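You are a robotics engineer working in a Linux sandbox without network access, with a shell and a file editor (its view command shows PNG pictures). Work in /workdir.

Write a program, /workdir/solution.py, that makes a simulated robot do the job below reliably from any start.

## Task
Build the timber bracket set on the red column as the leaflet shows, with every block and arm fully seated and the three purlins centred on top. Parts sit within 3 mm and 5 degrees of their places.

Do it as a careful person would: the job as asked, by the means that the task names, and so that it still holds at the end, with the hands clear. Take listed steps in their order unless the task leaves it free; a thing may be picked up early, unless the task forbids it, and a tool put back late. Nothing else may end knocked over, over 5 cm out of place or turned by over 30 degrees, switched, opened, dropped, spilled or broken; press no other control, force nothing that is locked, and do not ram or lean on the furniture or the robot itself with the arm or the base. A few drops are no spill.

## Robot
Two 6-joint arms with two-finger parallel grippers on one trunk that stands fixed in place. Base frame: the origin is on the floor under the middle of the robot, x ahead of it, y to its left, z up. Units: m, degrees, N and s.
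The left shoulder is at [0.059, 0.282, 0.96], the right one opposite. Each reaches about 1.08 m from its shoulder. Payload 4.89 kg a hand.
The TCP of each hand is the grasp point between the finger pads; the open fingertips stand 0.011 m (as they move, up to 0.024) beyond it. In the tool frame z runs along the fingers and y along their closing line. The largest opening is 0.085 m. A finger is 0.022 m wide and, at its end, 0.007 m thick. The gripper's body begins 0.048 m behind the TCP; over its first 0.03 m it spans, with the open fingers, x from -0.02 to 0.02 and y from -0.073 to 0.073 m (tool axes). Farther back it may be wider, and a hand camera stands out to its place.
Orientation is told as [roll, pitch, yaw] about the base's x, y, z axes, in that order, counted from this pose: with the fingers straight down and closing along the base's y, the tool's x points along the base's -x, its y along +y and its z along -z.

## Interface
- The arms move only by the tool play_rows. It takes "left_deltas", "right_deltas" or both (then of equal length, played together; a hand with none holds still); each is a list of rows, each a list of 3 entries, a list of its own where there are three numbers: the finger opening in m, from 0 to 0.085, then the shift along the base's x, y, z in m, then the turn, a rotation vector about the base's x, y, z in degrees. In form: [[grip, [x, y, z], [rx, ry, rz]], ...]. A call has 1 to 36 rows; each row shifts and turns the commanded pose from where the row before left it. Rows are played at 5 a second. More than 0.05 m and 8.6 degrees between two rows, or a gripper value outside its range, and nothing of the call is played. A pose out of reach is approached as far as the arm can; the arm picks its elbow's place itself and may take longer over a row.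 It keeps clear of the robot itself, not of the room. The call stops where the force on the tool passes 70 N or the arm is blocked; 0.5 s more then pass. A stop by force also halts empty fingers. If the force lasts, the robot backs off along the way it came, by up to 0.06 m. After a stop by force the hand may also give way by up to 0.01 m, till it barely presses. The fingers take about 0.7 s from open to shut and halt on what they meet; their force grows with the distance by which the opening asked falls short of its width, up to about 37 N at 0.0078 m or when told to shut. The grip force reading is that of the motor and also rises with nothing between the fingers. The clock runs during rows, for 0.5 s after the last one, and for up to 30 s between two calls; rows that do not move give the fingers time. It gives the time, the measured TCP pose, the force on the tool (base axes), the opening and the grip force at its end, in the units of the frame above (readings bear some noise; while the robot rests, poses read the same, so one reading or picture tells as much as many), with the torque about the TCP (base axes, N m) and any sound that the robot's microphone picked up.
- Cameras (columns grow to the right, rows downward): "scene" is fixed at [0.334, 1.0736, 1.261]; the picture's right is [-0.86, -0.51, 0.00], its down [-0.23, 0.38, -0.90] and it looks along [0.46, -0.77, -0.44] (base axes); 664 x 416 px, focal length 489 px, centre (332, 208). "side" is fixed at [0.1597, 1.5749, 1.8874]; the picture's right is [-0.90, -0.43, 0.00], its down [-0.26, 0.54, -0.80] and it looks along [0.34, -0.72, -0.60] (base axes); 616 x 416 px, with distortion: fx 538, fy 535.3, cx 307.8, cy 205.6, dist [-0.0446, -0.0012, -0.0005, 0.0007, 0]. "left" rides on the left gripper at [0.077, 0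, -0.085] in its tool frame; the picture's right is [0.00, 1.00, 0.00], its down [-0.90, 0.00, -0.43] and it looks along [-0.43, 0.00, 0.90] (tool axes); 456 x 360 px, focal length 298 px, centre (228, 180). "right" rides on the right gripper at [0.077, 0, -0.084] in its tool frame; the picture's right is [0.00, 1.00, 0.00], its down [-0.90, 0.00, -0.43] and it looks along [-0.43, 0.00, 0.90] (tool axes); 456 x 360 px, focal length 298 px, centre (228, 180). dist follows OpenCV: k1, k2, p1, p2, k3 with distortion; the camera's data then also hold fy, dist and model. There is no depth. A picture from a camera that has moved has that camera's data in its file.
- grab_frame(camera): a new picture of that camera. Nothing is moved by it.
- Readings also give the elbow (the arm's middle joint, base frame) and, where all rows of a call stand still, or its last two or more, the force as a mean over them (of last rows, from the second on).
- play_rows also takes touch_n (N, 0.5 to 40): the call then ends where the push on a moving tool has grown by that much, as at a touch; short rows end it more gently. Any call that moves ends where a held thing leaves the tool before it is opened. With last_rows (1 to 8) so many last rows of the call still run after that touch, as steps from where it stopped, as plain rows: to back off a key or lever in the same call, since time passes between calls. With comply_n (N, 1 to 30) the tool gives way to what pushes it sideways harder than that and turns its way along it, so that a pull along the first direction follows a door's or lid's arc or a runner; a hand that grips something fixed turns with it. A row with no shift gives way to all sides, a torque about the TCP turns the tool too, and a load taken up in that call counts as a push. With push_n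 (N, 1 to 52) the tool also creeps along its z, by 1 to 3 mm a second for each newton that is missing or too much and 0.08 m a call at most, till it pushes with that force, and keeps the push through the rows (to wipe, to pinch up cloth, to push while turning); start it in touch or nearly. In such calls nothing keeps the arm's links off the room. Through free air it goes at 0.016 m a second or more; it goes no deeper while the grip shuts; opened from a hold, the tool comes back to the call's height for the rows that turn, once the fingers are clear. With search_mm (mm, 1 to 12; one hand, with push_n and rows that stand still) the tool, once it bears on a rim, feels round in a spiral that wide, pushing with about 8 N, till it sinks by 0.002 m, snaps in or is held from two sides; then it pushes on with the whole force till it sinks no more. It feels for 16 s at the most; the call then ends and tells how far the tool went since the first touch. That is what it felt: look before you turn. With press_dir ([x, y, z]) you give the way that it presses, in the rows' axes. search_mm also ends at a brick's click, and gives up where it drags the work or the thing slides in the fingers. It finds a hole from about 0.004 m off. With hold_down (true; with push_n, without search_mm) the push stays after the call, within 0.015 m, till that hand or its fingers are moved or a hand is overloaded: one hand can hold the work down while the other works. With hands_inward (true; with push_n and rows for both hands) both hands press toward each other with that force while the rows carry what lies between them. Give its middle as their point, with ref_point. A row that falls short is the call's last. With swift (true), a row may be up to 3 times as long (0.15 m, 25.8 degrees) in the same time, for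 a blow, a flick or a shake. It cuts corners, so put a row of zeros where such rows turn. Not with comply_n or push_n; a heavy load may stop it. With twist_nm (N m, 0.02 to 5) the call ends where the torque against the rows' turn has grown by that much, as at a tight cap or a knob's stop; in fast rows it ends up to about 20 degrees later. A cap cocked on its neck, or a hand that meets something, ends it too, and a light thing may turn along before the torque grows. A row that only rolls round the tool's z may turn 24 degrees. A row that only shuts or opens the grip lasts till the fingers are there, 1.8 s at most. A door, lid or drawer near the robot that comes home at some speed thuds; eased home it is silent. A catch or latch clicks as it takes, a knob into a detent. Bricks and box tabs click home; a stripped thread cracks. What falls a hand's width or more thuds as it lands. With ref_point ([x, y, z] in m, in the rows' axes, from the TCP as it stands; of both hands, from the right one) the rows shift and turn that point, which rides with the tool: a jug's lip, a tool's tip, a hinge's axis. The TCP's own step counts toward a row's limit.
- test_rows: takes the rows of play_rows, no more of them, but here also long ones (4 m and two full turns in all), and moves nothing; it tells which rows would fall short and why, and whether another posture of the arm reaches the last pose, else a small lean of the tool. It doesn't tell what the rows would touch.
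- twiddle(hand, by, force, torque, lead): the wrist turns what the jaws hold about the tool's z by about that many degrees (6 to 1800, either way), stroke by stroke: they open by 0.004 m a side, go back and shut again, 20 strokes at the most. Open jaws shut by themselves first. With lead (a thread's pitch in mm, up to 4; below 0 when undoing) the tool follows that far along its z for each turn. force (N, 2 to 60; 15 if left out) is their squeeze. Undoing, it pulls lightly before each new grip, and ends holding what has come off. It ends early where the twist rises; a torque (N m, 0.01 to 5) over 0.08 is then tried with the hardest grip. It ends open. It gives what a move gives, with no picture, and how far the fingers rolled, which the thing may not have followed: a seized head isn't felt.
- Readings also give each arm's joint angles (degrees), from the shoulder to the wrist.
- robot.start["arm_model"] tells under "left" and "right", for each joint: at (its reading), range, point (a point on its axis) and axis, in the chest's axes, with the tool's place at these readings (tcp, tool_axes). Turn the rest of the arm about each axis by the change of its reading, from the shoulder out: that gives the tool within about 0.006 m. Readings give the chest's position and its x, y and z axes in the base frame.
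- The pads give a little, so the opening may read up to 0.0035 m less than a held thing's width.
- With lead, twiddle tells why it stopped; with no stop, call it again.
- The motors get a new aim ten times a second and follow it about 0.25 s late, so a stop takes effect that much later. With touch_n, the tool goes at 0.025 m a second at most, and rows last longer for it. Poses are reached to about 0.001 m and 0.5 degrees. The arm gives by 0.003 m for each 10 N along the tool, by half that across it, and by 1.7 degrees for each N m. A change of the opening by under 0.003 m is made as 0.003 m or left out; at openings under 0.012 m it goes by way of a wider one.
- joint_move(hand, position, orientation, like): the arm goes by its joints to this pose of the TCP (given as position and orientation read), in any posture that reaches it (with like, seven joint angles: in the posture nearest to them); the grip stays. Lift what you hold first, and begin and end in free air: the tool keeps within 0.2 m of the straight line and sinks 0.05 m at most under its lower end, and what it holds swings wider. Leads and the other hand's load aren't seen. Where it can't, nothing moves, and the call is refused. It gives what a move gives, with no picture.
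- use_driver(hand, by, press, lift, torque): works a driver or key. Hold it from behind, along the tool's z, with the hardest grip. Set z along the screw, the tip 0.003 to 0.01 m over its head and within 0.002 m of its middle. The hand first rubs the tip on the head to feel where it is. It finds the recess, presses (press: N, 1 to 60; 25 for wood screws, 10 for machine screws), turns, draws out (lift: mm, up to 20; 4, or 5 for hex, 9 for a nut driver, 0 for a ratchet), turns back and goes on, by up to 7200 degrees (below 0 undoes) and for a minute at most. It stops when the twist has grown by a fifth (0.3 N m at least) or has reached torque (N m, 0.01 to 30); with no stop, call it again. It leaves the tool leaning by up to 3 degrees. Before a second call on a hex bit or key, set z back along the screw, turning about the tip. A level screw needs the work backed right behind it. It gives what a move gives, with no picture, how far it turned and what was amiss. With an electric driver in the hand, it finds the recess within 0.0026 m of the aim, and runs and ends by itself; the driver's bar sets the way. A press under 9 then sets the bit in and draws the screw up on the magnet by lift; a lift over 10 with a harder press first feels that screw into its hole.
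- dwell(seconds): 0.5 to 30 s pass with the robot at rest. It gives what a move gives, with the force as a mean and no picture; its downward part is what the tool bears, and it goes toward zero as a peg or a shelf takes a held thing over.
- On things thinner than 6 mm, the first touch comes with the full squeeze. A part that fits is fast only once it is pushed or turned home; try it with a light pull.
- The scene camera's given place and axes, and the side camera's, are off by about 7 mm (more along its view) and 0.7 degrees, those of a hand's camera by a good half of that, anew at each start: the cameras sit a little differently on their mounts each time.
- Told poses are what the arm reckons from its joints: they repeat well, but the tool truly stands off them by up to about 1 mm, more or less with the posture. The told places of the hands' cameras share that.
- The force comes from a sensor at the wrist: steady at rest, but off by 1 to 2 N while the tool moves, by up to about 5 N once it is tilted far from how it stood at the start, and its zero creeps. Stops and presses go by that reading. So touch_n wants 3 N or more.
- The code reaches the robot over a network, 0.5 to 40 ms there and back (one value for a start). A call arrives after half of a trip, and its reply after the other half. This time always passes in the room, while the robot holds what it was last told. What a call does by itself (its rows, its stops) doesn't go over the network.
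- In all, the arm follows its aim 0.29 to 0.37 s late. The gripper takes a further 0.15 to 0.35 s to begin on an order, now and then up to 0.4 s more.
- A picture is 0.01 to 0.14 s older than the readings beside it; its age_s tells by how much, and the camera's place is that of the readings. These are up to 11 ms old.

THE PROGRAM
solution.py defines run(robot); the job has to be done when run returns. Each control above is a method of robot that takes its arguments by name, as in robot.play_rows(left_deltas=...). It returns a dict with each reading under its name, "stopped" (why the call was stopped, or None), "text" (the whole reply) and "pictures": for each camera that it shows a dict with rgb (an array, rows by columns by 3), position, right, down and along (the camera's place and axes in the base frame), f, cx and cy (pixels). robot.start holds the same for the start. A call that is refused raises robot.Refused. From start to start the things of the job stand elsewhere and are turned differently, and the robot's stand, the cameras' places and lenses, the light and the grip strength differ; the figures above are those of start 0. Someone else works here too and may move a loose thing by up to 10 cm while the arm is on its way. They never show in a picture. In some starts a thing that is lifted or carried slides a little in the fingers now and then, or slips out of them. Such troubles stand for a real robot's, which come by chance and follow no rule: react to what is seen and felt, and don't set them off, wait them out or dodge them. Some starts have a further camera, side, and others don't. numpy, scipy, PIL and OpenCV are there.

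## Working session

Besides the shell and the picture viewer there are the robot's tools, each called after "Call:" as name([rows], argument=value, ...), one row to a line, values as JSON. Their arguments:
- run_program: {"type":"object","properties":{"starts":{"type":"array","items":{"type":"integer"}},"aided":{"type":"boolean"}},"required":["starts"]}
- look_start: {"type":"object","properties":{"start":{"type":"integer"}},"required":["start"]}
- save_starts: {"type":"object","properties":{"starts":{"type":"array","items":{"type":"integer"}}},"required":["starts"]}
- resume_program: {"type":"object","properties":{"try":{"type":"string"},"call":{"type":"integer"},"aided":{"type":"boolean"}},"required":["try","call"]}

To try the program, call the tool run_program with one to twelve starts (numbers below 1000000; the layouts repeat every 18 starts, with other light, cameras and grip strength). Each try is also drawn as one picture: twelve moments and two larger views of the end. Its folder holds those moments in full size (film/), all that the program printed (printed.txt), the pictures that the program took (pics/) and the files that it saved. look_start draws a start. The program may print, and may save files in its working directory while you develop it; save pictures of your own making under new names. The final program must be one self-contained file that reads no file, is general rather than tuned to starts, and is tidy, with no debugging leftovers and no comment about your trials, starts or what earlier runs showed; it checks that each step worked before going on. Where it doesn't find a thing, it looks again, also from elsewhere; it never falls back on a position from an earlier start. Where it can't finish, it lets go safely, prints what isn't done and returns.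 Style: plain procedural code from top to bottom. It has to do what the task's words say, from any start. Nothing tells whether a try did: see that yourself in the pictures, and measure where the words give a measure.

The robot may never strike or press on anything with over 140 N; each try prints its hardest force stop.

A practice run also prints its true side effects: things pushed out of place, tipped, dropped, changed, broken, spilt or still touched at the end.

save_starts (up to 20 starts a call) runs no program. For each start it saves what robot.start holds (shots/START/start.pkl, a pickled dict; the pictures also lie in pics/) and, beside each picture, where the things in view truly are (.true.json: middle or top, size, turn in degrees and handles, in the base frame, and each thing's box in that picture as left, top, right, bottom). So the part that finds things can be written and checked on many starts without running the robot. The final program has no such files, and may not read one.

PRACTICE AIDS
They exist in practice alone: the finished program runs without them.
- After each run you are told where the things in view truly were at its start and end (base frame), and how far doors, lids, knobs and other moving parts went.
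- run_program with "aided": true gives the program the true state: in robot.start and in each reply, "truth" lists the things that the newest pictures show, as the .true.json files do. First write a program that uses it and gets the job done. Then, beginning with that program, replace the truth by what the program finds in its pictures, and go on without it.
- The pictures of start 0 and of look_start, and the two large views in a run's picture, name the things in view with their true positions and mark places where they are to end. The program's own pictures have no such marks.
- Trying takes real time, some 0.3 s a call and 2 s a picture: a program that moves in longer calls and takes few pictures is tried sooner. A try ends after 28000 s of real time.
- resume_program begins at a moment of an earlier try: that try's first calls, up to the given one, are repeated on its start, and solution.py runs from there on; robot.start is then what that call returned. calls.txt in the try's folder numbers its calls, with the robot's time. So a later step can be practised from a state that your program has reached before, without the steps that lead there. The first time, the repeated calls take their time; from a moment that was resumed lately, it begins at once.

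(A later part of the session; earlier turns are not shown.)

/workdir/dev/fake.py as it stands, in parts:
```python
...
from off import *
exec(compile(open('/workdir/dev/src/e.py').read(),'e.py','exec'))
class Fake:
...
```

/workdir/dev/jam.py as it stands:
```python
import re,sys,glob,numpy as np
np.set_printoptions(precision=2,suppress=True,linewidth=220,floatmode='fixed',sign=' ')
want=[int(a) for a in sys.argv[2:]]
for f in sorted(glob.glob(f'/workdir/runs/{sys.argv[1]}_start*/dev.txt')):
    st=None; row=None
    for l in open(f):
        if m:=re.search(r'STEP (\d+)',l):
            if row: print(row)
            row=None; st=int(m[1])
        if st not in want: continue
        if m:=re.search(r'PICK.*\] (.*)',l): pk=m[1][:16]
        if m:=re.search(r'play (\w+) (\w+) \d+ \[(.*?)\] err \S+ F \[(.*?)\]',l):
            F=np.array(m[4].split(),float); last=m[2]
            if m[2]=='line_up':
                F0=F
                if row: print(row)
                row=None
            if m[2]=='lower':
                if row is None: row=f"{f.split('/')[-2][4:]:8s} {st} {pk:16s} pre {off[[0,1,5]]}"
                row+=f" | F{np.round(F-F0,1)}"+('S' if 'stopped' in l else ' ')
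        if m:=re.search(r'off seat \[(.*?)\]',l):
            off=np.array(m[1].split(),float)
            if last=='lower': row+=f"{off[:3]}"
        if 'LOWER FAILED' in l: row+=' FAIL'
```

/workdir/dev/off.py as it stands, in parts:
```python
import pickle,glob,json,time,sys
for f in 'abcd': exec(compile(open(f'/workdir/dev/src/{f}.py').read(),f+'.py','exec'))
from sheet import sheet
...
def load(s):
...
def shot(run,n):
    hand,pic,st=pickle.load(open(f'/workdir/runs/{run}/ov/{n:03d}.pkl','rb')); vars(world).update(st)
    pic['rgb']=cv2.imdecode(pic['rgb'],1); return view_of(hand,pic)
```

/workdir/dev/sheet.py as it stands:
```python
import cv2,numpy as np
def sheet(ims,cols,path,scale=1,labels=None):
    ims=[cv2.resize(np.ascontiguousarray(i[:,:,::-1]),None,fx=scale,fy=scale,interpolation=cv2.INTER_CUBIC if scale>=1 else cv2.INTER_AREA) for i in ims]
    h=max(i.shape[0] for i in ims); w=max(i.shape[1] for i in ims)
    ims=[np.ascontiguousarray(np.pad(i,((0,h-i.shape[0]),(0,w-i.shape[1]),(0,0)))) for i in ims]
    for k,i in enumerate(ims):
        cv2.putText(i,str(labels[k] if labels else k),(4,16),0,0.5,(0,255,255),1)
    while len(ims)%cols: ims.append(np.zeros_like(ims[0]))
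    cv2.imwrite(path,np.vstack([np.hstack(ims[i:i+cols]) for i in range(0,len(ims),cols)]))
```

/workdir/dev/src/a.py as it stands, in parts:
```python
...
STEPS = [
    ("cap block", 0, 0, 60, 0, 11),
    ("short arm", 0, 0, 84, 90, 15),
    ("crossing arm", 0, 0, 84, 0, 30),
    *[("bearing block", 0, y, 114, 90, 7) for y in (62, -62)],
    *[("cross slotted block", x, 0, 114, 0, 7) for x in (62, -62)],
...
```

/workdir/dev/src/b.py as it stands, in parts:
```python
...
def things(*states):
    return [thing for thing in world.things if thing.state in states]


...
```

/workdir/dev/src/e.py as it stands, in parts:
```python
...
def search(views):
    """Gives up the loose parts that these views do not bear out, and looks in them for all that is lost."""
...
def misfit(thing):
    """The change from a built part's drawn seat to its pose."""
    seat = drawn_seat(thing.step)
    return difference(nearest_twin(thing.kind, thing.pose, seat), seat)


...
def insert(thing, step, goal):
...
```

Call:
resume_program(try="015_start3", call=270, aided=true)

```text
start 3: the program ran to its end; ended at 622 s after 120 calls; force stops 0; side effects: bracket block is still touched; picture: runs/017_start3/film.png
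truly, at the start (base frame, m): large cap block middle [0.888, 0.532, 0.759], turned 37.0 degrees; short bracket arm middle [0.703, 0.295, 0.758], turned -147.0 degrees; crossing bracket arm middle [0.657, 0.103, 0.759], turned -80.0 degrees; cross slotted block middle [0.648, -0.179, 0.751], turned -139.0 degrees; cross slotted block middle [0.749, 0.039, 0.751], turned -152.0 degrees; bearing block middle [0.633, -0.056, 0.751], turned 60.0 degrees; bearing block middle [0.67, -0.279, 0.751], turned -31.0 degrees; long bracket arm middle [0.749, 0.415, 0.759], turned 0.0 degrees; short bracket arm middle [0.883, 0.261, 0.758], turned 122.0 degrees; short bracket arm middle [0.913, 0.072, 0.758], turned -170.0 degrees; beaked cross beam middle [0.773, 0.719, 0.755], turned 9.0 degrees; bearing block middle [0.772, -0.157, 0.751], turned -154.0 degrees; bearing block middle [0.976, -0.161, 0.751], turned -30.0 degrees; bearing block middle [0.801, -0.254, 0.751], turned 107.0 degrees; bearing block middle [0.934, -0.306, 0.751], turned 85.0 degrees; bearing block middle [0.749, -0.068, 0.751], turned 38.0 degrees
truly, at the end (base frame, m): large cap block middle [0.77, 0.16, 0.82], turned -89.0 degrees; short bracket arm middle [0.77, 0.16, 0.842], turned 91.0 degrees; crossing bracket arm middle [0.769, 0.16, 0.842], turned 1.0 degrees; cross slotted block middle [0.648, -0.179, 0.751], turned -139.0 degrees; cross slotted block middle [0.831, 0.16, 0.878], turned 0.0 degrees; bearing block middle [0.77, 0.098, 0.865], turned -89.0 degrees; bearing block middle [0.67, -0.279, 0.751], turned -31.0 degrees; long bracket arm middle [0.749, 0.415, 0.759], turned 0.0 degrees; short bracket arm middle [0.883, 0.261, 0.758], turned 122.0 degrees; short bracket arm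 middle [0.913, 0.072, 0.758], turned -170.0 degrees; beaked cross beam middle [0.773, 0.719, 0.755], turned 9.0 degrees; bearing block middle [0.772, -0.157, 0.751], turned -154.0 degrees; bearing block middle [0.976, -0.161, 0.751], turned -30.0 degrees; bearing block middle [0.801, -0.254, 0.751], turned 107.0 degrees; bearing block middle [0.934, -0.306, 0.751], turned 85.0 degrees; bearing block middle [0.769, 0.222, 0.865], turned 91.0 degrees
[ 0.8  0.2 -4.9] F[ 0.7 -0.7 -0.4] | [ 0.8  0.  -6.8] F[ 0.3 -1.3  0. ] | [ 0.7  0.2 -9.8] F[ 0.6 -0.7 -0.4]
       [('crossing ', [0.77, 0.16, 0.842], 0, 0.0), ('cross slo', [0.832, 0.16, 0.866], 1, 0.0)]
1 0 at [ 1.  -0.1 -0.5] | [ 1.   0.  -4.5] F[-0.5  0.2 -0.1] | [ 1.3 -0.1 -7.4] F[-0.2  0.1 -0.2] | [ 1.1 -0.2 -9.5] F[ 0.   0.4 -0.3]
       [('crossing ', [0.77, 0.16, 0.842], 0, 0.0), ('cross slo', [0.832, 0.159, 0.866], 0, -1.0)]
1.5 0 at [ 1.4 -0.1 -0.2] | [ 1.4 -0.3 -5.1] F[0.  0.8 0.2] | [ 1.5 -0.3 -7.1] F[0.4 0.7 0. ] | [ 1.3 -0.1 -8.9] F[ 0.4  0.3 -0.5]
       [('crossing ', [0.771, 0.16, 0.842], 0, 0.0), ('cross slo', [0.833, 0.159, 0.867], 1, 0.0)]
2 0 at [2.1 0.  0.1] | [ 2.   0.1 -4.9] F[ 0.2 -0.3  0.3] | [ 2.1  0.2 -7. ] F[-0.2 -0.2 -0.1] | [ 2.   0.  -8.9] F[-0.4 -0.1  0.2]
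       [('crossing ', [0.771, 0.16, 0.843], 1, 0.0), ('cross slo', [0.833, 0.159, 0.867], 0, 0.0)]
2.6 0 at [2.6 0.  0.6] | [ 2.6 -0.1 -5. ] F[-0.5 -0.2  0.8] | [ 2.5 -0.1 -7.2] F[-0.6 -0.5  0.2] | [ 2.2  0.1 -9.5] F[-0.7 -0.3  0.3]
       [('crossing ', [0.771, 0.16, 0.843], 1, 0.0), ('cross slo', [0.834, 0.16, 0.866], 1, 0.0)]
0.8 0.7 at [ 0.8  0.6 -0.1] | [ 1.   0.6 -4.7] F[ 0.4 -0.3  1.2] | [ 1.2  0.7 -6.3] F[0.8 0.1 2. ] | [ 1.9  0.4 -8.4] F[3.1 0.4 3.6]
       [('crossing ', [0.771, 0.16, 0.845], 5, 0.0), ('cross slo', [0.833, 0.16, 0.867], 1, 0.0)]
0.8 1.4 at [ 0.8  1.5 -0.1] | [ 1.6  1.3 -4.2] F[0.6 0.2 1.9] | [ 0.9  0.8 -7.1] F[ 0.4 -0.2  1.4] | [ 1.8  1.1 -8.8] F[ 1.7 -0.3  2.7]
       [('crossing ', [0.773, 0.16, 0.846], 9, 1.0), ('cross slo', [0.833, 0.161, 0.866], 5, 0.0)]
0.8 -0.7 at [ 0.9 -0.7  0.5] | [ 1.4 -0.5 -4.5] F[ 0.9 -0.2  2.1] | [ 1.1 -0.5 -5.9] F[ 1.6 -0.6  3.4]
       [('crossing ', [0.771, 0.16, 0.845], 5, 2.0), ('cross slo', [0.832, 0.159, 0.869], 5, 0.0)]
0.8 -1.4 at [ 0.8 -1.1  0.2] | [ 1.3 -1.  -5. ] F[0.2 0.3 1.1] | [ 0.9 -0.9 -6.9] F[-0.4  0.1 -0.4] | [ 0.8 -1.1 -9. ] F[-0.1 -0.1  1.2]
       [('crossing ', [0.77, 0.16, 0.843], 1, 0.0), ('cross slo', [0.832, 0.159, 0.866], 5, 0.0)]
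0.3 0 at [ 0.4 -0.1  0.2] | [ 0.7  0.  -4.5] F[ 1.  -0.2  0.9] | [ 1.3  0.  -5.9] F[ 2.1 -0.2  2.4] | [ 0.7  0.  -9.7] F[ 0.8 -0.1  3.4]
       [('crossing ', [0.77, 0.16, 0.843], 2, 1.0), ('cross slo', [0.832, 0.16, 0.865], 5, 0.0)]
0 0 at [ 0.  -0.1  0.3] | [ 0.4  0.  -4.6] F[ 0.8 -0.1  0.8] | [-0.7  0.1 -7.6] F[ 0.4  0.2 -0.1] | [-0.2  0.2 -8.8] F[0.9 0.2 2.3]
       [('crossing ', [0.769, 0.16, 0.843], 0, 1.0), ('cross slo', [0.831, 0.16, 0.866], 5, 0.0)]
```

```bash
cd /workdir; python3 dev/jam.py 015 2 10 | cut -c1-260; python3 dev/jam.py 015 3 15 16 | grep -E "FAIL|S\[" | cut -c1-200
```

```text
start0   2 right t18 o44 h1 pre [ 0.00  0.09  0.13] | F[-0.10 -0.50  0.30] [  0.01   0.11  28.07] | F[ 0.00 -0.20  0.20]S[-0.16 -0.03 13.87] FAIL
start0   2 right t18 o44 h1 pre [ 0.08 -0.05  0.19] | F[ 0.30  0.00  0.40] [ 0.10 -0.10 27.06] | F[-0.80  0.20  1.50] [ 0.15 -0.08 14.13] | F[ 0.20 -1.00 -0.10] [ 0.04  0.17  5.35] | F[-0.10 -0.80 -0.30] [ 0.15  0.30  1.12]
start0   10 left t12 o-33 h1 pre [-0.10 -0.01 -0.16] | F[ 0.20 -0.20  0.30] [-0.14 -0.10 27.58] | F[ 0.30 -0.20  0.30] [ 0.09 -0.18 12.22] | F[ 0.30  0.10  0.30] [ 0.02 -0.01  6.16] | F[ 0.00 -0.20  0.60] [ 0.26 -0.07  1.14]
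start1   2 left t18 o44 h15 pre [ 0.06  0.08  0.24] | F[-0.10  0.30  0.30] [-0.12  0.11 26.88] | F[ 0.20  0.50  0.60] [-0.23 -0.20 12.51] | F[-0.10  0.10  0.30] [ 0.15 -0.18  6.29] | F[ 0.00  0.30  0.60] [ 0.07  0.23  1.13]
start1   10 left t18 o24 h11 pre [-0.11 -0.06  0.10] | F[ 0.50 -0.30  0.50] [-0.13 -0.07 27.29] | F[ 0.00 -0.30  0.90] [ 0.17 -0.16 12.23] | F[ 0.00  0.20  0.20] [ 0.06 -0.24  6.62] | F[-0.10 -0.20  0.10] [-0.01 -0.00  0.65]
start10  2 right t30 o44 h1 pre [-0.06  0.10  0.16] | F[ 0.00  1.10  0.60] [  0.09   0.13  26.92] | F[-0.10  0.50  0.30] [ 0.40 -0.16 12.82] | F[-0.10  0.80  0.40] [ 0.29 -0.00  6.61] | F[ 0.00  0.40  1.60] [-0.22  0.24  0.22]
start10  10 left t18 o24 h11 pre [ 0.06 -0.03  0.07] | F[ 0.10  0.20  0.40] [ 0.14 -0.01 27.90] | F[ 0.40 -0.30  0.30] [  1.01   0.09  12.42] | F[ 1.40 -0.10  0.30] [ 1.01 -0.28  6.80] | F[ 2.40 -0.80  1.90] [ 1.35  0.05  1.40]
start11  2 left t18 o44 h15 pre [-0.05 -0.15  0.00] | F[ 0.40  0.30 -0.70] [-0.01 -0.17 27.54] | F[ 0.00  0.30 -0.30] [-0.25  0.09 11.87] | F[ 0.00 -0.10  0.20] [-0.01 -0.18  6.74] | F[ 0.40  0.50  0.20] [-0.06 -0.13  0.71]
start11  10 left t18 o-33 h1 pre [-0.18 -0.08  0.01] | F[ 0.00 -0.60  0.20] [-0.09 -0.16 27.28] | F[-0.20 -0.50  0.10] [ 0.12 -0.23 13.27] | F[-0.20 -0.50  0.10] [-0.12  0.16  6.38] | F[ 0.00 -0.10  0.90] [-0.05  0.05  1.01]
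start2   2 right t18 o44 h1 pre [-0.17  0.18 -0.07] | F[ 0.50  0.10  0.10] [-0.19  0.16 27.17] | F[ 0.50 -0.20 -0.20] [-0.43  0.07 12.41] | F[ 0.10 -0.20  0.50] [-0.16  0.23  7.35] | F[ 0.00  0.40  0.30] [-0.46 -0.12  0.11]
start2   10 left t18 o24 h11 pre [-0.25  0.05 -0.13] | F[ 0.40  0.30  0.10] [-0.28  0.06 26.93] | F[ 0.50  0.30  1.30] [  0.30   0.02  12.79] | F[ 0.40  0.40  0.40] [ 0.60 -0.00  6.83] | F[ 0.60  0.60  1.70] [ 0.89 -0.16  0.30]
start3   2 right t18 o44 h1 pre [-0.03 -0.12 -0.12] | F[-0.10 -0.40  0.10] [-0.05 -0.21 27.37] | F[ 0.20  0.40  1.30] [  0.17   0.00  13.90] | F[ 0.00 -0.20 -0.10] [-0.19  0.12  5.82] | F[ 0.00 -0.10 -0.10] [ 0.06 -0.01  0.58]
start3   10 left t18 o-33 h1 pre [ 0.12 -0.04 -0.06] | F[ 0.10  0.30  0.10] [-0.03 -0.01 27.24] | F[ 0.70  0.10  0.00] [-0.31  0.03 13.02] | F[ 0.50 -0.40 -0.50] [ 0.11  0.26  6.29] | F[-0.30  0.40 -0.50] [ 0.13 -0.28  0.50]
start4   2 right t18 o33 h2 pre [-0.14 -0.16  0.05] | F[ 0.60 -0.50 -0.40] [-0.10 -0.24 27.08] | F[ 0.30  0.00 -0.10] [ 0.14 -0.25 12.25] | F[ 0.20 -0.10 -0.20] [-0.04  0.01  7.07] | F[ 0.00 -0.50  1.10] [ 0.09 -0.09  0.77]
start4   10 left t12 o-33 h1 pre [ 0.14  0.09 -0.04] | F[ 0.00 -0.70  0.70] [-0.06  0.17 27.89] | F[ 0.20 -0.90  1.00] [-0.13  0.12 12.69] | F[ 0.20 -0.30  1.00] [-0.10  0.00  6.50] | F[ 0.10 -0.60  1.30] [-0.17  0.10  0.52]
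start5   2 left t18 o44 h15 pre [ 0.09 -0.11  0.07] | F[ 0.00 -0.50  0.20] [ 0.15 -0.08 27.08] | F[-0.30 -1.40  1.00] [ 0.17 -0.16 13.65] | F[-0.20 -1.20  0.70] [-0.37  0.26  6.60] | F[-0.30 -0.40  0.80] [-0.10 -0.09  0.33]
start5   10 left t12 o-33 h1 pre [ 0.26  0.14  0.12] | F[-0.10 -0.50  0.10] [-0.03  0.21 27.74] | F[ 0.20 -0.30  0.40] [  0.09   0.06  12.49] | F[ 0.50 -0.80  0.30] [ 0.12  0.03  6.50] | F[-0.10 -1.00  0.40] [-0.00 -0.03  0.73]
start6   2 right t18 o44 h1 pre [-0.05 -0.12  0.04] | F[-0.40 -0.10  0.40] [ 0.24 -0.01 27.46] | F[-0.60 -0.10  0.30] [  0.34   0.16  12.52] | F[-0.70 -0.20  0.40] [ 0.27  0.11  6.77] | F[-0.40 -0.40  1.30] [ 0.27 -0.03  0.50]
start6   10 left t12 o-33 h1 pre [-0.01  0.04  0.01] | F[-0.30  0.10  0.00] [-0.21  0.13 27.67] | F[ 0.30 -1.10  0.10] [-0.10  0.05 12.08] | F[ 0.00 -1.00 -0.60] [-0.13 -0.04  6.78] | F[ 0.70 -0.30 -0.20] [-0.22  0.21  0.13]
start7   2 left t6 o33 h19  pre [-0.04  0.08  0.06] | F[ 0.30  0.30  0.50] [  0.08   0.09  27.92] | F[ 0.20  0.50  0.80] [  0.24   0.03  12.42] | F[-0.20 -0.10  0.70] [ 0.36  0.04  7.03] | F[ 0.50  0.00  0.60] [ 0.24  0.34  0.01]
start7   10 left t18 o-33 h1 pre [ 0.01  0.07  0.04] | F[-0.30  0.30  0.20] [-0.11  0.08 27.78] | F[-0.10  0.50  0.00] [ 0.09 -0.35 12.45] | F[-0.10  0.20  0.20] [ 0.38 -0.11  5.84] | F[-0.10  0.10  0.10] [ 0.32 -0.13  1.13]
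start8   2 left t18 o33 h21 pre [-0.04 -0.01  0.04] | F[ 0.00 -0.40  0.10] [ 0.08 -0.08 26.94] | F[ 0.30 -0.10 -0.10] [ 0.35 -0.07 12.80] | F[ 0.40 -0.20  0.00] [ 0.11 -0.35  6.42] | F[ 0.00 -0.70 -0.50] [-0.02  0.10  0.59]
start9   2 right t18 o44 h1 pre [-0.02  0.13  0.17] | F[-0.20  0.00  0.00] [  0.05   0.09  27.38] | F[-0.30  1.00  0.70] [  0.03   0.13  13.43] | F[ 0.00  0.10 -0.10]S[-0.16 -0.06 12.47] FAIL
start9   2 right t18 o44 h1 pre [ 0.04 -0.02 -0.07] | F[ 0.30 -0.10  0.60] [  0.07   0.01  27.23] | F[ 0.30  0.10  1.00] [-0.12 -0.08 12.93] | F[ 0.10 -0.40 -0.60]S[-0.26 -0.19 12.61] FAIL
start9   2 right t18 o44 h1 pre [-0.10  0.19 -0.03] | F[ 0.30  0.20 -0.70] [-0.01  0.18 27.14] | F[ 0.40 -0.50  0.60] [-0.17  0.04 12.98] | F[ 0.00  0.00 -1.30]S[-0.31 -0.07 12.39] FAIL
start9   2 right t18 o44 h1 pre [-0.02  0.24 -0.02] | F[-0.80 -0.10 -0.10] [  0.04   0.16  26.38] | F[-0.50 -1.40  0.20] [  0.04   0.06  13.26] | F[-0.90 -1.40  0.20]S[-0.32 -0.06 12.22] FAIL
start9   2 right t18 o44 h1 pre [-0.08 -0.06 -0.01] | F[-0.30 -0.60 -0.60] [-0.01 -0.03 26.59] | F[-0.70  0.10  0.40] [-0.09 -0.12 13.12] | F[-0.10 -0.30 -0.70]S[-0.35 -0.11 12.63] FAIL
start9   2 left t18 o44 h15 pre [ 0.03 -0.03 -0.26] | F[-0.20  0.10 -0.20] [  0.04   0.02  27.57] | F[ 0.00  0.20 -0.10] [  0.35   0.03  12.75] | F[ 0.10 -0.30 -0.10] [ 0.28  0.15  5.90] | F[ 0.20 -0.10  0.10] [ 0.33  0.12  1.16]
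start9   10 left t18 o24 h11 pre [-0.10  0.16  0.06] | F[-0.20  0.70  0.10] [  0.02   0.10  27.19] | F[-0.20  1.00  3.60] [  0.31   0.09  14.83] | F[-0.40  0.50  2.40]S[  0.15   0.05  14.89] FAIL
start9   10 left t18 o24 h11 pre [-0.06 -0.09 -0.06] | F[-0.50  0.00 -0.20] [-0.01 -0.06 27.61] | F[-1.20  0.60  1.40]S[  0.32   0.26  14.90] FAIL
start9   10 left t18 o24 h11 pre [-0.23  0.13 -0.01] | F[-0.40 -0.40  0.60] [-0.21  0.13 27.10] | F[-0.70  0.00  3.30] [-0.12  0.18 14.92] | F[-0.50 -0.40  2.00]S[  0.00   0.10  14.93] FAIL
start9   10 left t18 o24 h11 pre [ 0.27 -0.01 -0.14] | F[ 0.20  0.50  0.20] [  0.37   0.06  27.24] | F[ 0.60  0.60  3.10] [  0.35   0.04  15.08] | F[ 0.10  0.90  1.30]S[ 0.39 -0.03 15.14] FAIL
start9   10 left t18 o24 h11 pre [-0.16  0.02 -0.04] | F[-0.40  0.10  0.50] [-0.07  0.12 27.52] | F[ 0.30 -0.10  0.60]S[  0.45   0.12  15.05] FAIL
start9   10 right t18 o24 h1 pre [-0.11  0.04  0.06] | F[ 1.40 -0.30 -1.20] [-0.18 -0.08 26.80] | F[ 0.70 -0.10  0.60]S[  0.29   0.03  14.80] FAIL
start9   10 right t18 o24 h1 pre [-0.04  0.14 -0.08] | F[-0.10  0.50  0.40] [  0.11   0.14  27.45] | F[-0.40  0.00  0.50]S[-0.29  0.13 14.00] FAIL
start9   10 right t18 o24 h1 pre [ 0.02 -0.18 -0.06] | F[ 0.30  0.20  0.50] [ 0.07 -0.26 27.56] | F[ 0.00  0.20  0.70] [-0.31 -0.35 12.21] | F[ 1.80  0.80  0.10] [-0.10 -0.22  6.44] | F[ 0.50  0.20  0.30] [-0.13 -0.40  0.90]
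start0   15 left t18 o-4 h11 pre [-0.08 -0.14 -0.11] | F[ 0.10 -0.20 -0.10] [ 0.03 -0.06  5.30] | F[ 0.20 -0.30 -0.20]S[ 0.27  1.43  1.65] FAIL
start10  3 left t18 o-4 h11 pre [-0.11  0.22 -0.06] | F[ 0.10 -0.20  0.30] [-0.00  0.28  4.75] | F[ 0.00 -0.40 -0.10]S[ 0.02  0.69  2.25] FAIL
start3   16 right t18 o-4 h1 pre [ 0.04 -0.17  0.10] | F[ 0.30 -0.30  0.80] [ 0.01 -0.27  4.37] | F[ 0.50  0.30 -0.10]S[ 0.22 -0.74  1.53] FAIL
start6   15 right t30 o-4 h9 pre [-0.10 -0.09 -0.08] | F[ 0.20  0.90  1.30] [ 0.21 -0.04  4.77] | F[ 0.30 -0.40 -0.50]S[-0.29  0.63  1.61] FAIL
start6   15 right t30 o-4 h9 pre [-0.15  0.08  0.03] | F[ 0.00  0.80  1.00] [-0.11  0.15  4.93] | F[-0.10  0.70  1.70]S[-0.09  0.91  2.13] FAIL
```

```bash
cd /workdir; python3 - <<'E'
import pickle,sys
sys.path.insert(0,'dev')
st=pickle.load(open('runs/015_start3/ov/113.pkl','rb'))[2]
for k,v in st['reply'].items(): print(k,':',v)
E
```

```text
stopped : None
text : clock: 425.2
left_position: [0.8317, 0.1707, 0.8869]
left_orientation: [-0.3, 19.6, 89.6]
left_wrist_force: [1.0, -0.2, 2.6]
left_mean force: [0.98, -0.22, 2.3]
left_moment: [0.08, -0.05, 0.05]
left_grip_width: 0.0381
left_grasp_force: 22.4
left_joint angles: [2.5, 47.0, 0.0, 63.5, 111.5, 70.4, 92.4]
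left_elbow: [0.3699, 0.3989, 1.2499]
right_position: [0.4796, -0.4791, 1.0601]
right_orientation: [-0.2, 0.2, -20.0]
right_wrist_force: [-0.1, -0.3, -0.8]
right_mean force: [0.01, -0.31, -0.81]
right_moment: [0.07, -0.01, -0.03]
right_grip_width: 0.0851
right_grasp_force: 0.0
right_joint angles: [-26.3, -11.1, 0.0, 112.1, 100.9, 90.2, -6.3]
right_elbow: [-0.01, -0.3768, 1.3771]
left joints allow a turn about the tool's z of: [260.0, -80.0]
chest position: [-0.0001, -0.0001, 0.9599]
chest axes: [[1.0, 0.0, 0.0], [0.0, 1.0, 0.0], [0.0, 0.0, 1.0]]
clock : 425.2
left_position : [0.8317, 0.1707, 0.8869]
left_orientation : [-0.3, 19.6, 89.6]
left_wrist_force : [1.0, -0.2, 2.6]
left_mean force : [0.98, -0.22, 2.3]
left_moment : [0.08, -0.05, 0.05]
left_grip_width : 0.0381
left_grasp_force : 22.4
left_joint angles : [2.5, 47.0, 0.0, 63.5, 111.5, 70.4, 92.4]
left_elbow : [0.3699, 0.3989, 1.2499]
right_position : [0.4796, -0.4791, 1.0601]
right_orientation : [-0.2, 0.2, -20.0]
right_wrist_force : [-0.1, -0.3, -0.8]
right_mean force : [0.01, -0.31, -0.81]
right_moment : [0.07, -0.01, -0.03]
right_grip_width : 0.0851
right_grasp_force : 0.0
right_joint angles : [-26.3, -11.1, 0.0, 112.1, 100.9, 90.2, -6.3]
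right_elbow : [-0.01, -0.3768, 1.3771]
left joints allow a turn about the tool's z of : [260.0, -80.0]
chest position : [-0.0001, -0.0001, 0.9599]
chest axes : [[1.0, 0.0, 0.0], [0.0, 1.0, 0.0], [0.0, 0.0, 1.0]]
```

```bash
cd /workdir; export OMP_NUM_THREADS=1; cat > dev/x3.py <<'E'
import sys,re; sys.path.insert(0,'/workdir/dev')
from off import *
exec(compile(open('/workdir/dev/src/e.py').read(),'e.py','exec'))
for s in range(12):
    run=f'015_start{s}'; st=None; out={}
    for l in open(f'/workdir/runs/{run}/dev.txt'):
        if m:=re.search(r'STEP (\d+)',l): st=int(m[1])
        if (m:=re.search(r'look (\d+) lower',l)) and st in (2,10) and st not in out: out[st]=int(m[1])
    for st,n in out.items():
        vars(world).update(pickle.load(open(f'/workdir/runs/{run}/ov/{n:03d}.pkl','rb'))[2])
        ts=sorted(things('built'),key=lambda t:STEPS.index(t.step))
        ts=ts if st==2 else ts[5:]
        print(s,st,' '.join(f"{t.kind[:5]}{misfit(t)[[0,1,5]]}" for t in ts))
# force repeatability
D=[];E=[]
for s in (0,3,5,9):
    run=f'015_start{s}'; prev=None
    for l in open(f'/workdir/runs/{run}/dev.txt'):
        if m:=re.search(r'look (\d+) (\w+)',l):
            if m[2]=='line_up':
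                h,_,stt=pickle.load(open(f'/workdir/runs/{run}/ov/{int(m[1]):03d}.pkl','rb')); r=stt['reply']
                cur=np.r_[r[h+'_wrist_force'],r[h+'_mean force']]
                if prev is not None: D.append(cur-prev)
                prev=cur
            else: prev=None
print(len(D),np.std(D,0))
E
python3 dev/x3.py
```

```text
0 2 cap b[0.28 0.19 0.07] short[ 0.6   0.03 -0.05]
0 10 cross[-0.08  0.49  0.23] cross[ 0.18 -0.16 -0.44] short[-0.33  0.53 -0.18] short[ 0.25 -0.45 -0.68] long [ 0.12 -0.32 -0.02]
1 2 cap b[ 0.07  0.31 -0.13] short[ 0.05  0.27 -0.21]
1 10 cross[-0.21  0.37  0.41] cross[-0.54  0.03 -0.02] short[0.02 0.28 0.32] short[-0.36 -0.4   0.  ] long [-0.27 -0.09 -0.33]
2 2 cap b[ 0.29 -0.06 -0.24] short[-0.08  0.17 -0.04]
2 10 cross[-0.12 -0.48 -0.24] cross[-0.38 -0.03 -0.38] short[ 0.18 -0.46  0.22] short[-0.33 -0.11 -0.43] long [-0.17 -0.08 -0.22]
3 2 cap b[ 0.33  0.12 -0.23] short[ 0.56 -0.43 -0.15]
3 10 cross[ 0.43 -0.26 -0.18] cross[0.12 0.47 0.22] short[ 0.64  0.05 -0.23] short[0.01 0.38 0.23] long [ 0.09 -0.22 -0.16]
4 2 cap b[ 0.48  0.29 -0.11] short[ 0.53  0.01 -0.02]
4 10 cross[0.33 0.75 0.35] cross[0.47 0.32 0.41] short[0.12 0.9  0.27] short[0.2  0.63 0.47] long [ 0.49 -0.26  0.1 ]
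5 2 cap b[ 0.39 -0.01  0.16] short[ 0.43 -0.03  0.05]
5 10 cross[ 0.11 -0.33 -0.12] cross[ 0.13 -0.49 -0.19] short[-0.01 -0.09 -0.02] short[ 0.34 -0.21 -0.11] long [ 0.06 -0.55  0.24]
6 2 cap b[ 0.26 -0.22  0.17] short[ 0.22 -0.47 -0.13]
6 10 cross[-0.05  0.    0.33] cross[ 0.28 -0.15  0.03] short[-0.07 -0.14  0.21] short[ 0.05  0.12 -0.07] long [-0.18 -0.26  0.03]
7 2 cap b[0.08 0.39 0.24] short[0.29 0.3  0.33]
7 10 cross[-0.01  0.36  0.89] cross[-0.05 -0.21  0.65] short[0.08 0.65 0.5 ] short[ 0.28 -0.64  0.51] long [-0.09 -0.56 -0.04]
8 2 cap b[-0.01 -0.39  0.01] short[-0.17 -0.25  0.18]
9 2 cap b[0.14 0.04 0.34] short[0.03 0.12 0.08]
9 10 cross[0.04 0.38 0.09] cross[-0.54  0.69  0.01] short[-0.03  0.27 -0.15] short[-0.76  0.82 -0.11] long [ 0.33 -0.24  0.28]
10 2 cap b[ 0.23 -0.13  0.1 ] short[ 0.55 -0.2   0.12]
10 10 cross[-0.26 -0.54 -0.42] cross[-0.56  0.71 -0.04] short[-0.31 -0.15 -0.12] short[-0.36 -0.07  0.21] long [-0.14 -0.77 -0.15]
11 2 cap b[ 0.43 -0.09  0.15] short[ 0.35  0.18 -0.1 ]
11 10 cross[0.2  0.28 0.17] cross[ 0.19 -0.    0.07] short[ 0.34 -0.06 -0.02] short[ 0.33 -0.06  0.03] long [ 0.11  0.23 -0.17]
697 [0.38 0.43 0.41 0.26 0.3  0.27]
```

```bash
cd /workdir; grep -n -E "STEP|TROUBLE|square_up|let_go|SEARCH|RELOC" runs/015_start8/dev.txt | sed -n 14,50p | cut -c1-190
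```

```text
224:[162 272] play left let_go 1 [769.6  75.7 883. ] err 0.0 F [-1.3  0.4 -0.8] w 41.3 
225:[163 274] play left let_go 1 [769.7  75.8 903.8] err 0.2 F [-1.2  0.8 -1.8] w 41.3 
226:[164 276] play left let_go 1 [769.4  76.  925.2] err 0.4 F [-1.4  0.7 -1.2] w 41.3 
228:[165 276] STEP 4 ('bearing block', 0, -62, 114, 90, 7)
264:[183 309] play right let_go 1 [769.7 -48.8 887.5] err 0.1 F [-1.3 -0.3 -0.3] w 41.3 
265:[184 311] play right let_go 1 [769.9 -48.5 908.8] err 0.3 F [-1.3 -0.6 -1.1] w 41.3 
266:[185 312] play right let_go 1 [770.3 -48.6 929.4] err 0.4 F [-1.9 -0.7 -0.4] w 41.3 
270:[186 312] STEP 5 ('cross slotted block', 62, 0, 114, 0, 7)
503:[287 432] play right square_up 1 [820.6  10.2 882.6] err 0.6 F [ 2.2 -1.2  4.6] w 38.1 
504:[288 432] look 124 square_up sway [-0.14 -0.59 -0.09  0.05  0.    0.  ]
509:[289 435] play right let_go 1 [820.5  10.2 882.7] err 0.1 F [-0.6 -0.8  1. ] w 45.1 
510:[290 437] play right let_go 1 [820.1  10.7 901.4] err 2.3 F [-0.5 -0.5 -0.1] w 45.1 
511:[291 438] play right let_go 1 [820.3  10.9 922.8] err 0.4 F [-0.5 -0.5  0.8] w 45.1 
514:[292 438] TROUBLE the cross slotted block did not stay in its seat
519:[301 456] SEARCH cross slotted block lost [830.33   9.84 853.7 ] [ 0. -0.  1.] was [830.47   9.81 853.6 ]
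536:[331 508] SEARCH cross slotted block lost [830.38   9.79 853.71] [ 0. -0.  1.] was [830.33   9.84 853.7 ]
537:[331 508] STEP 5 ('cross slotted block', 62, 0, 114, 0, 7)
562:[346 537] RELOCATE cross slotted block held sup 0.36 [  1.1   -0.06  -5.58   0.04 -15.99  -0.02]
589:[354 546] RELOCATE short arm built sup 0.54 [ 3.37  0.55  0.68  1.98  8.74 -0.13]
596:[356 549] RELOCATE short arm built sup 0.31 [ -2.2   -1.33   6.74  -2.75 -12.37  -3.51]
712:[384 582] RELOCATE short arm built sup 0.43 [ 3.54  1.95 -3.34  2.52 -3.58 -1.77]
901:[430 635] TROUBLE the cross slotted block has slid too far in the fingers
909:[435 650] play right let_go 1 [630.9 152.6 778.4] err 0.1 F [1.7 0.2 0.9] w 45.1 
910:[436 652] play right let_go 1 [631.  152.5 799.2] err 0.2 F [ 1.4  0.  -0.2] w 45.1 
911:[437 654] play right let_go 1 [631.1 152.6 820.4] err 0.2 F [0.9 0.1 0.7] w 45.1 
917:[446 670] SEARCH cross slotted block loose [631.04 154.65 740.01] [0. 0. 1.] was [630.   150.15 752.25]
918:[446 670] SEARCH cross slotted block loose [630.91 198.71 740.01] [0. 0. 1.] was [830.12   9.87 854.11]
919:[446 670] STEP 5 ('cross slotted block', 62, 0, 114, 0, 7)
929:[454 687] RELOCATE cap block built sup 0.49 [ 5.99  0.88  5.19  1.38  9.71 -0.95]
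937:[456 690] RELOCATE crossing arm built sup 0.54 [ 0.39  1.16  3.08 -1.41  0.24 -2.65]
951:[460 694] RELOCATE short arm built sup 0.35 [ 1.64 -0.7   2.52 -0.49 11.37  1.06]
965:[463 699] play left square_up 1 [832.2  19.2 882.4] err 0.4 F [-1.1  1.5 -0.6] w 38.1 
966:[464 699] look 202 square_up sway [ 0.07  0.17 -0.3  -0.02  0.03 -0.02]
972:[465 701] play left let_go 1 [832.3  19.3 882.4] err 0.1 F [-1.2  1.3 -0.3] w 45.1 
973:[466 703] play left let_go 1 [832.4  19.4 903.7] err 0.3 F [-1.2  1.2 -0.8] w 45.1 
974:[467 704] play left let_go 1 [832.2  19.5 924.7] err 0.2 F [-1.3  0.9 -0.6] w 45.1 
975:[468 704] RELOCATE cross slotted block built sup 0.57 [ 0.37  1.08 -8.84 -0.49  3.88  1.62]
```

```bash
cd /workdir/runs/015_start8; sed -n 495,514p dev.txt | cut -c1-170; python3 -c "
import cv2,numpy as np
ims=[cv2.imread('ov/%03d.jpg'%k) for k in (123,124,125,127)]
cv2.imwrite('/workdir/dev/a.png',np.vstack([np.hstack(ims[:2]),np.hstack(ims[2:])]))"
```

```text
[284 428]      cross slo held  sup 0.82 size 157 surp   1.7 [-0.03  0.03  0.07 -0.    0.3   0.03]
[284 428]    held [0.05 0.01 1.  ] 1.0 off seat [-0.   -0.16  5.   -0.13 -0.14 -0.04] sag 0.24
[285 430] play right lower 1 [819.9  10.5 883.8] err 1.7 F [ 2.2 -0.5  3.7] w 38.1 
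[286 430] look 123 lower sway [-0.09 -0.73 -0.07  0.01  0.04 -0.02]
[286 430]      column    fixed sup 0.64 size  95 surp   0.3 [-0.02  0.23 -0.    0.01  0.    0.  ]
[286 430]      short arm built sup 0.95 size  77 surp  73.5 [ 0.42  0.26  0.61  0.07  2.92 -0.05]
[286 430]      cross slo held  sup 0.81 size 152 surp   0.9 [ 0.02  0.03  0.01  0.   -0.06  0.1 ]
[286 430]    held [0.05 0.   1.  ] 1.0 off seat [ 0.6  -0.12  2.24 -0.06 -0.36  0.02] sag 0.22
[287 432] play right square_up 1 [820.6  10.2 882.6] err 0.6 F [ 2.2 -1.2  4.6] w 38.1 
[288 432] look 124 square_up sway [-0.14 -0.59 -0.09  0.05  0.    0.  ]
[288 432]      column    fixed sup 0.64 size  96 surp   0.2 [-0.02 -0.16 -0.01 -0.   -0.   -0.  ]
[288 432]      short arm built sup 0.92 size  76 surp  23.1 [ 0.2   0.18  0.5   0.33  1.99 -0.23]
[288 432]      cross slo held  sup 0.78 size 152 surp   2.0 [ 0.03  0.02 -0.05 -0.   -0.31  0.09]
[288 432]    held [0.04 0.02 1.01] 1.0 off seat [ 0.39 -0.04  0.94  0.17 -0.    0.16] sag 0.16
[289 435] play right let_go 1 [820.5  10.2 882.7] err 0.1 F [-0.6 -0.8  1. ] w 45.1 
[290 437] play right let_go 1 [820.1  10.7 901.4] err 2.3 F [-0.5 -0.5 -0.1] w 45.1 
[291 438] play right let_go 1 [820.3  10.9 922.8] err 0.4 F [-0.5 -0.5  0.8] w 45.1 
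[292 438] look 125 insert sway [-0.07 -0.48 -0.16  0.03  0.01 -0.05]
[292 438]      cross slo built sup 0.36 size 173 surp   3.3 [-0.11 -0.21  0.07 -0.23  0.77  1.15]
[292 438] TROUBLE the cross slotted block did not stay in its seat
```

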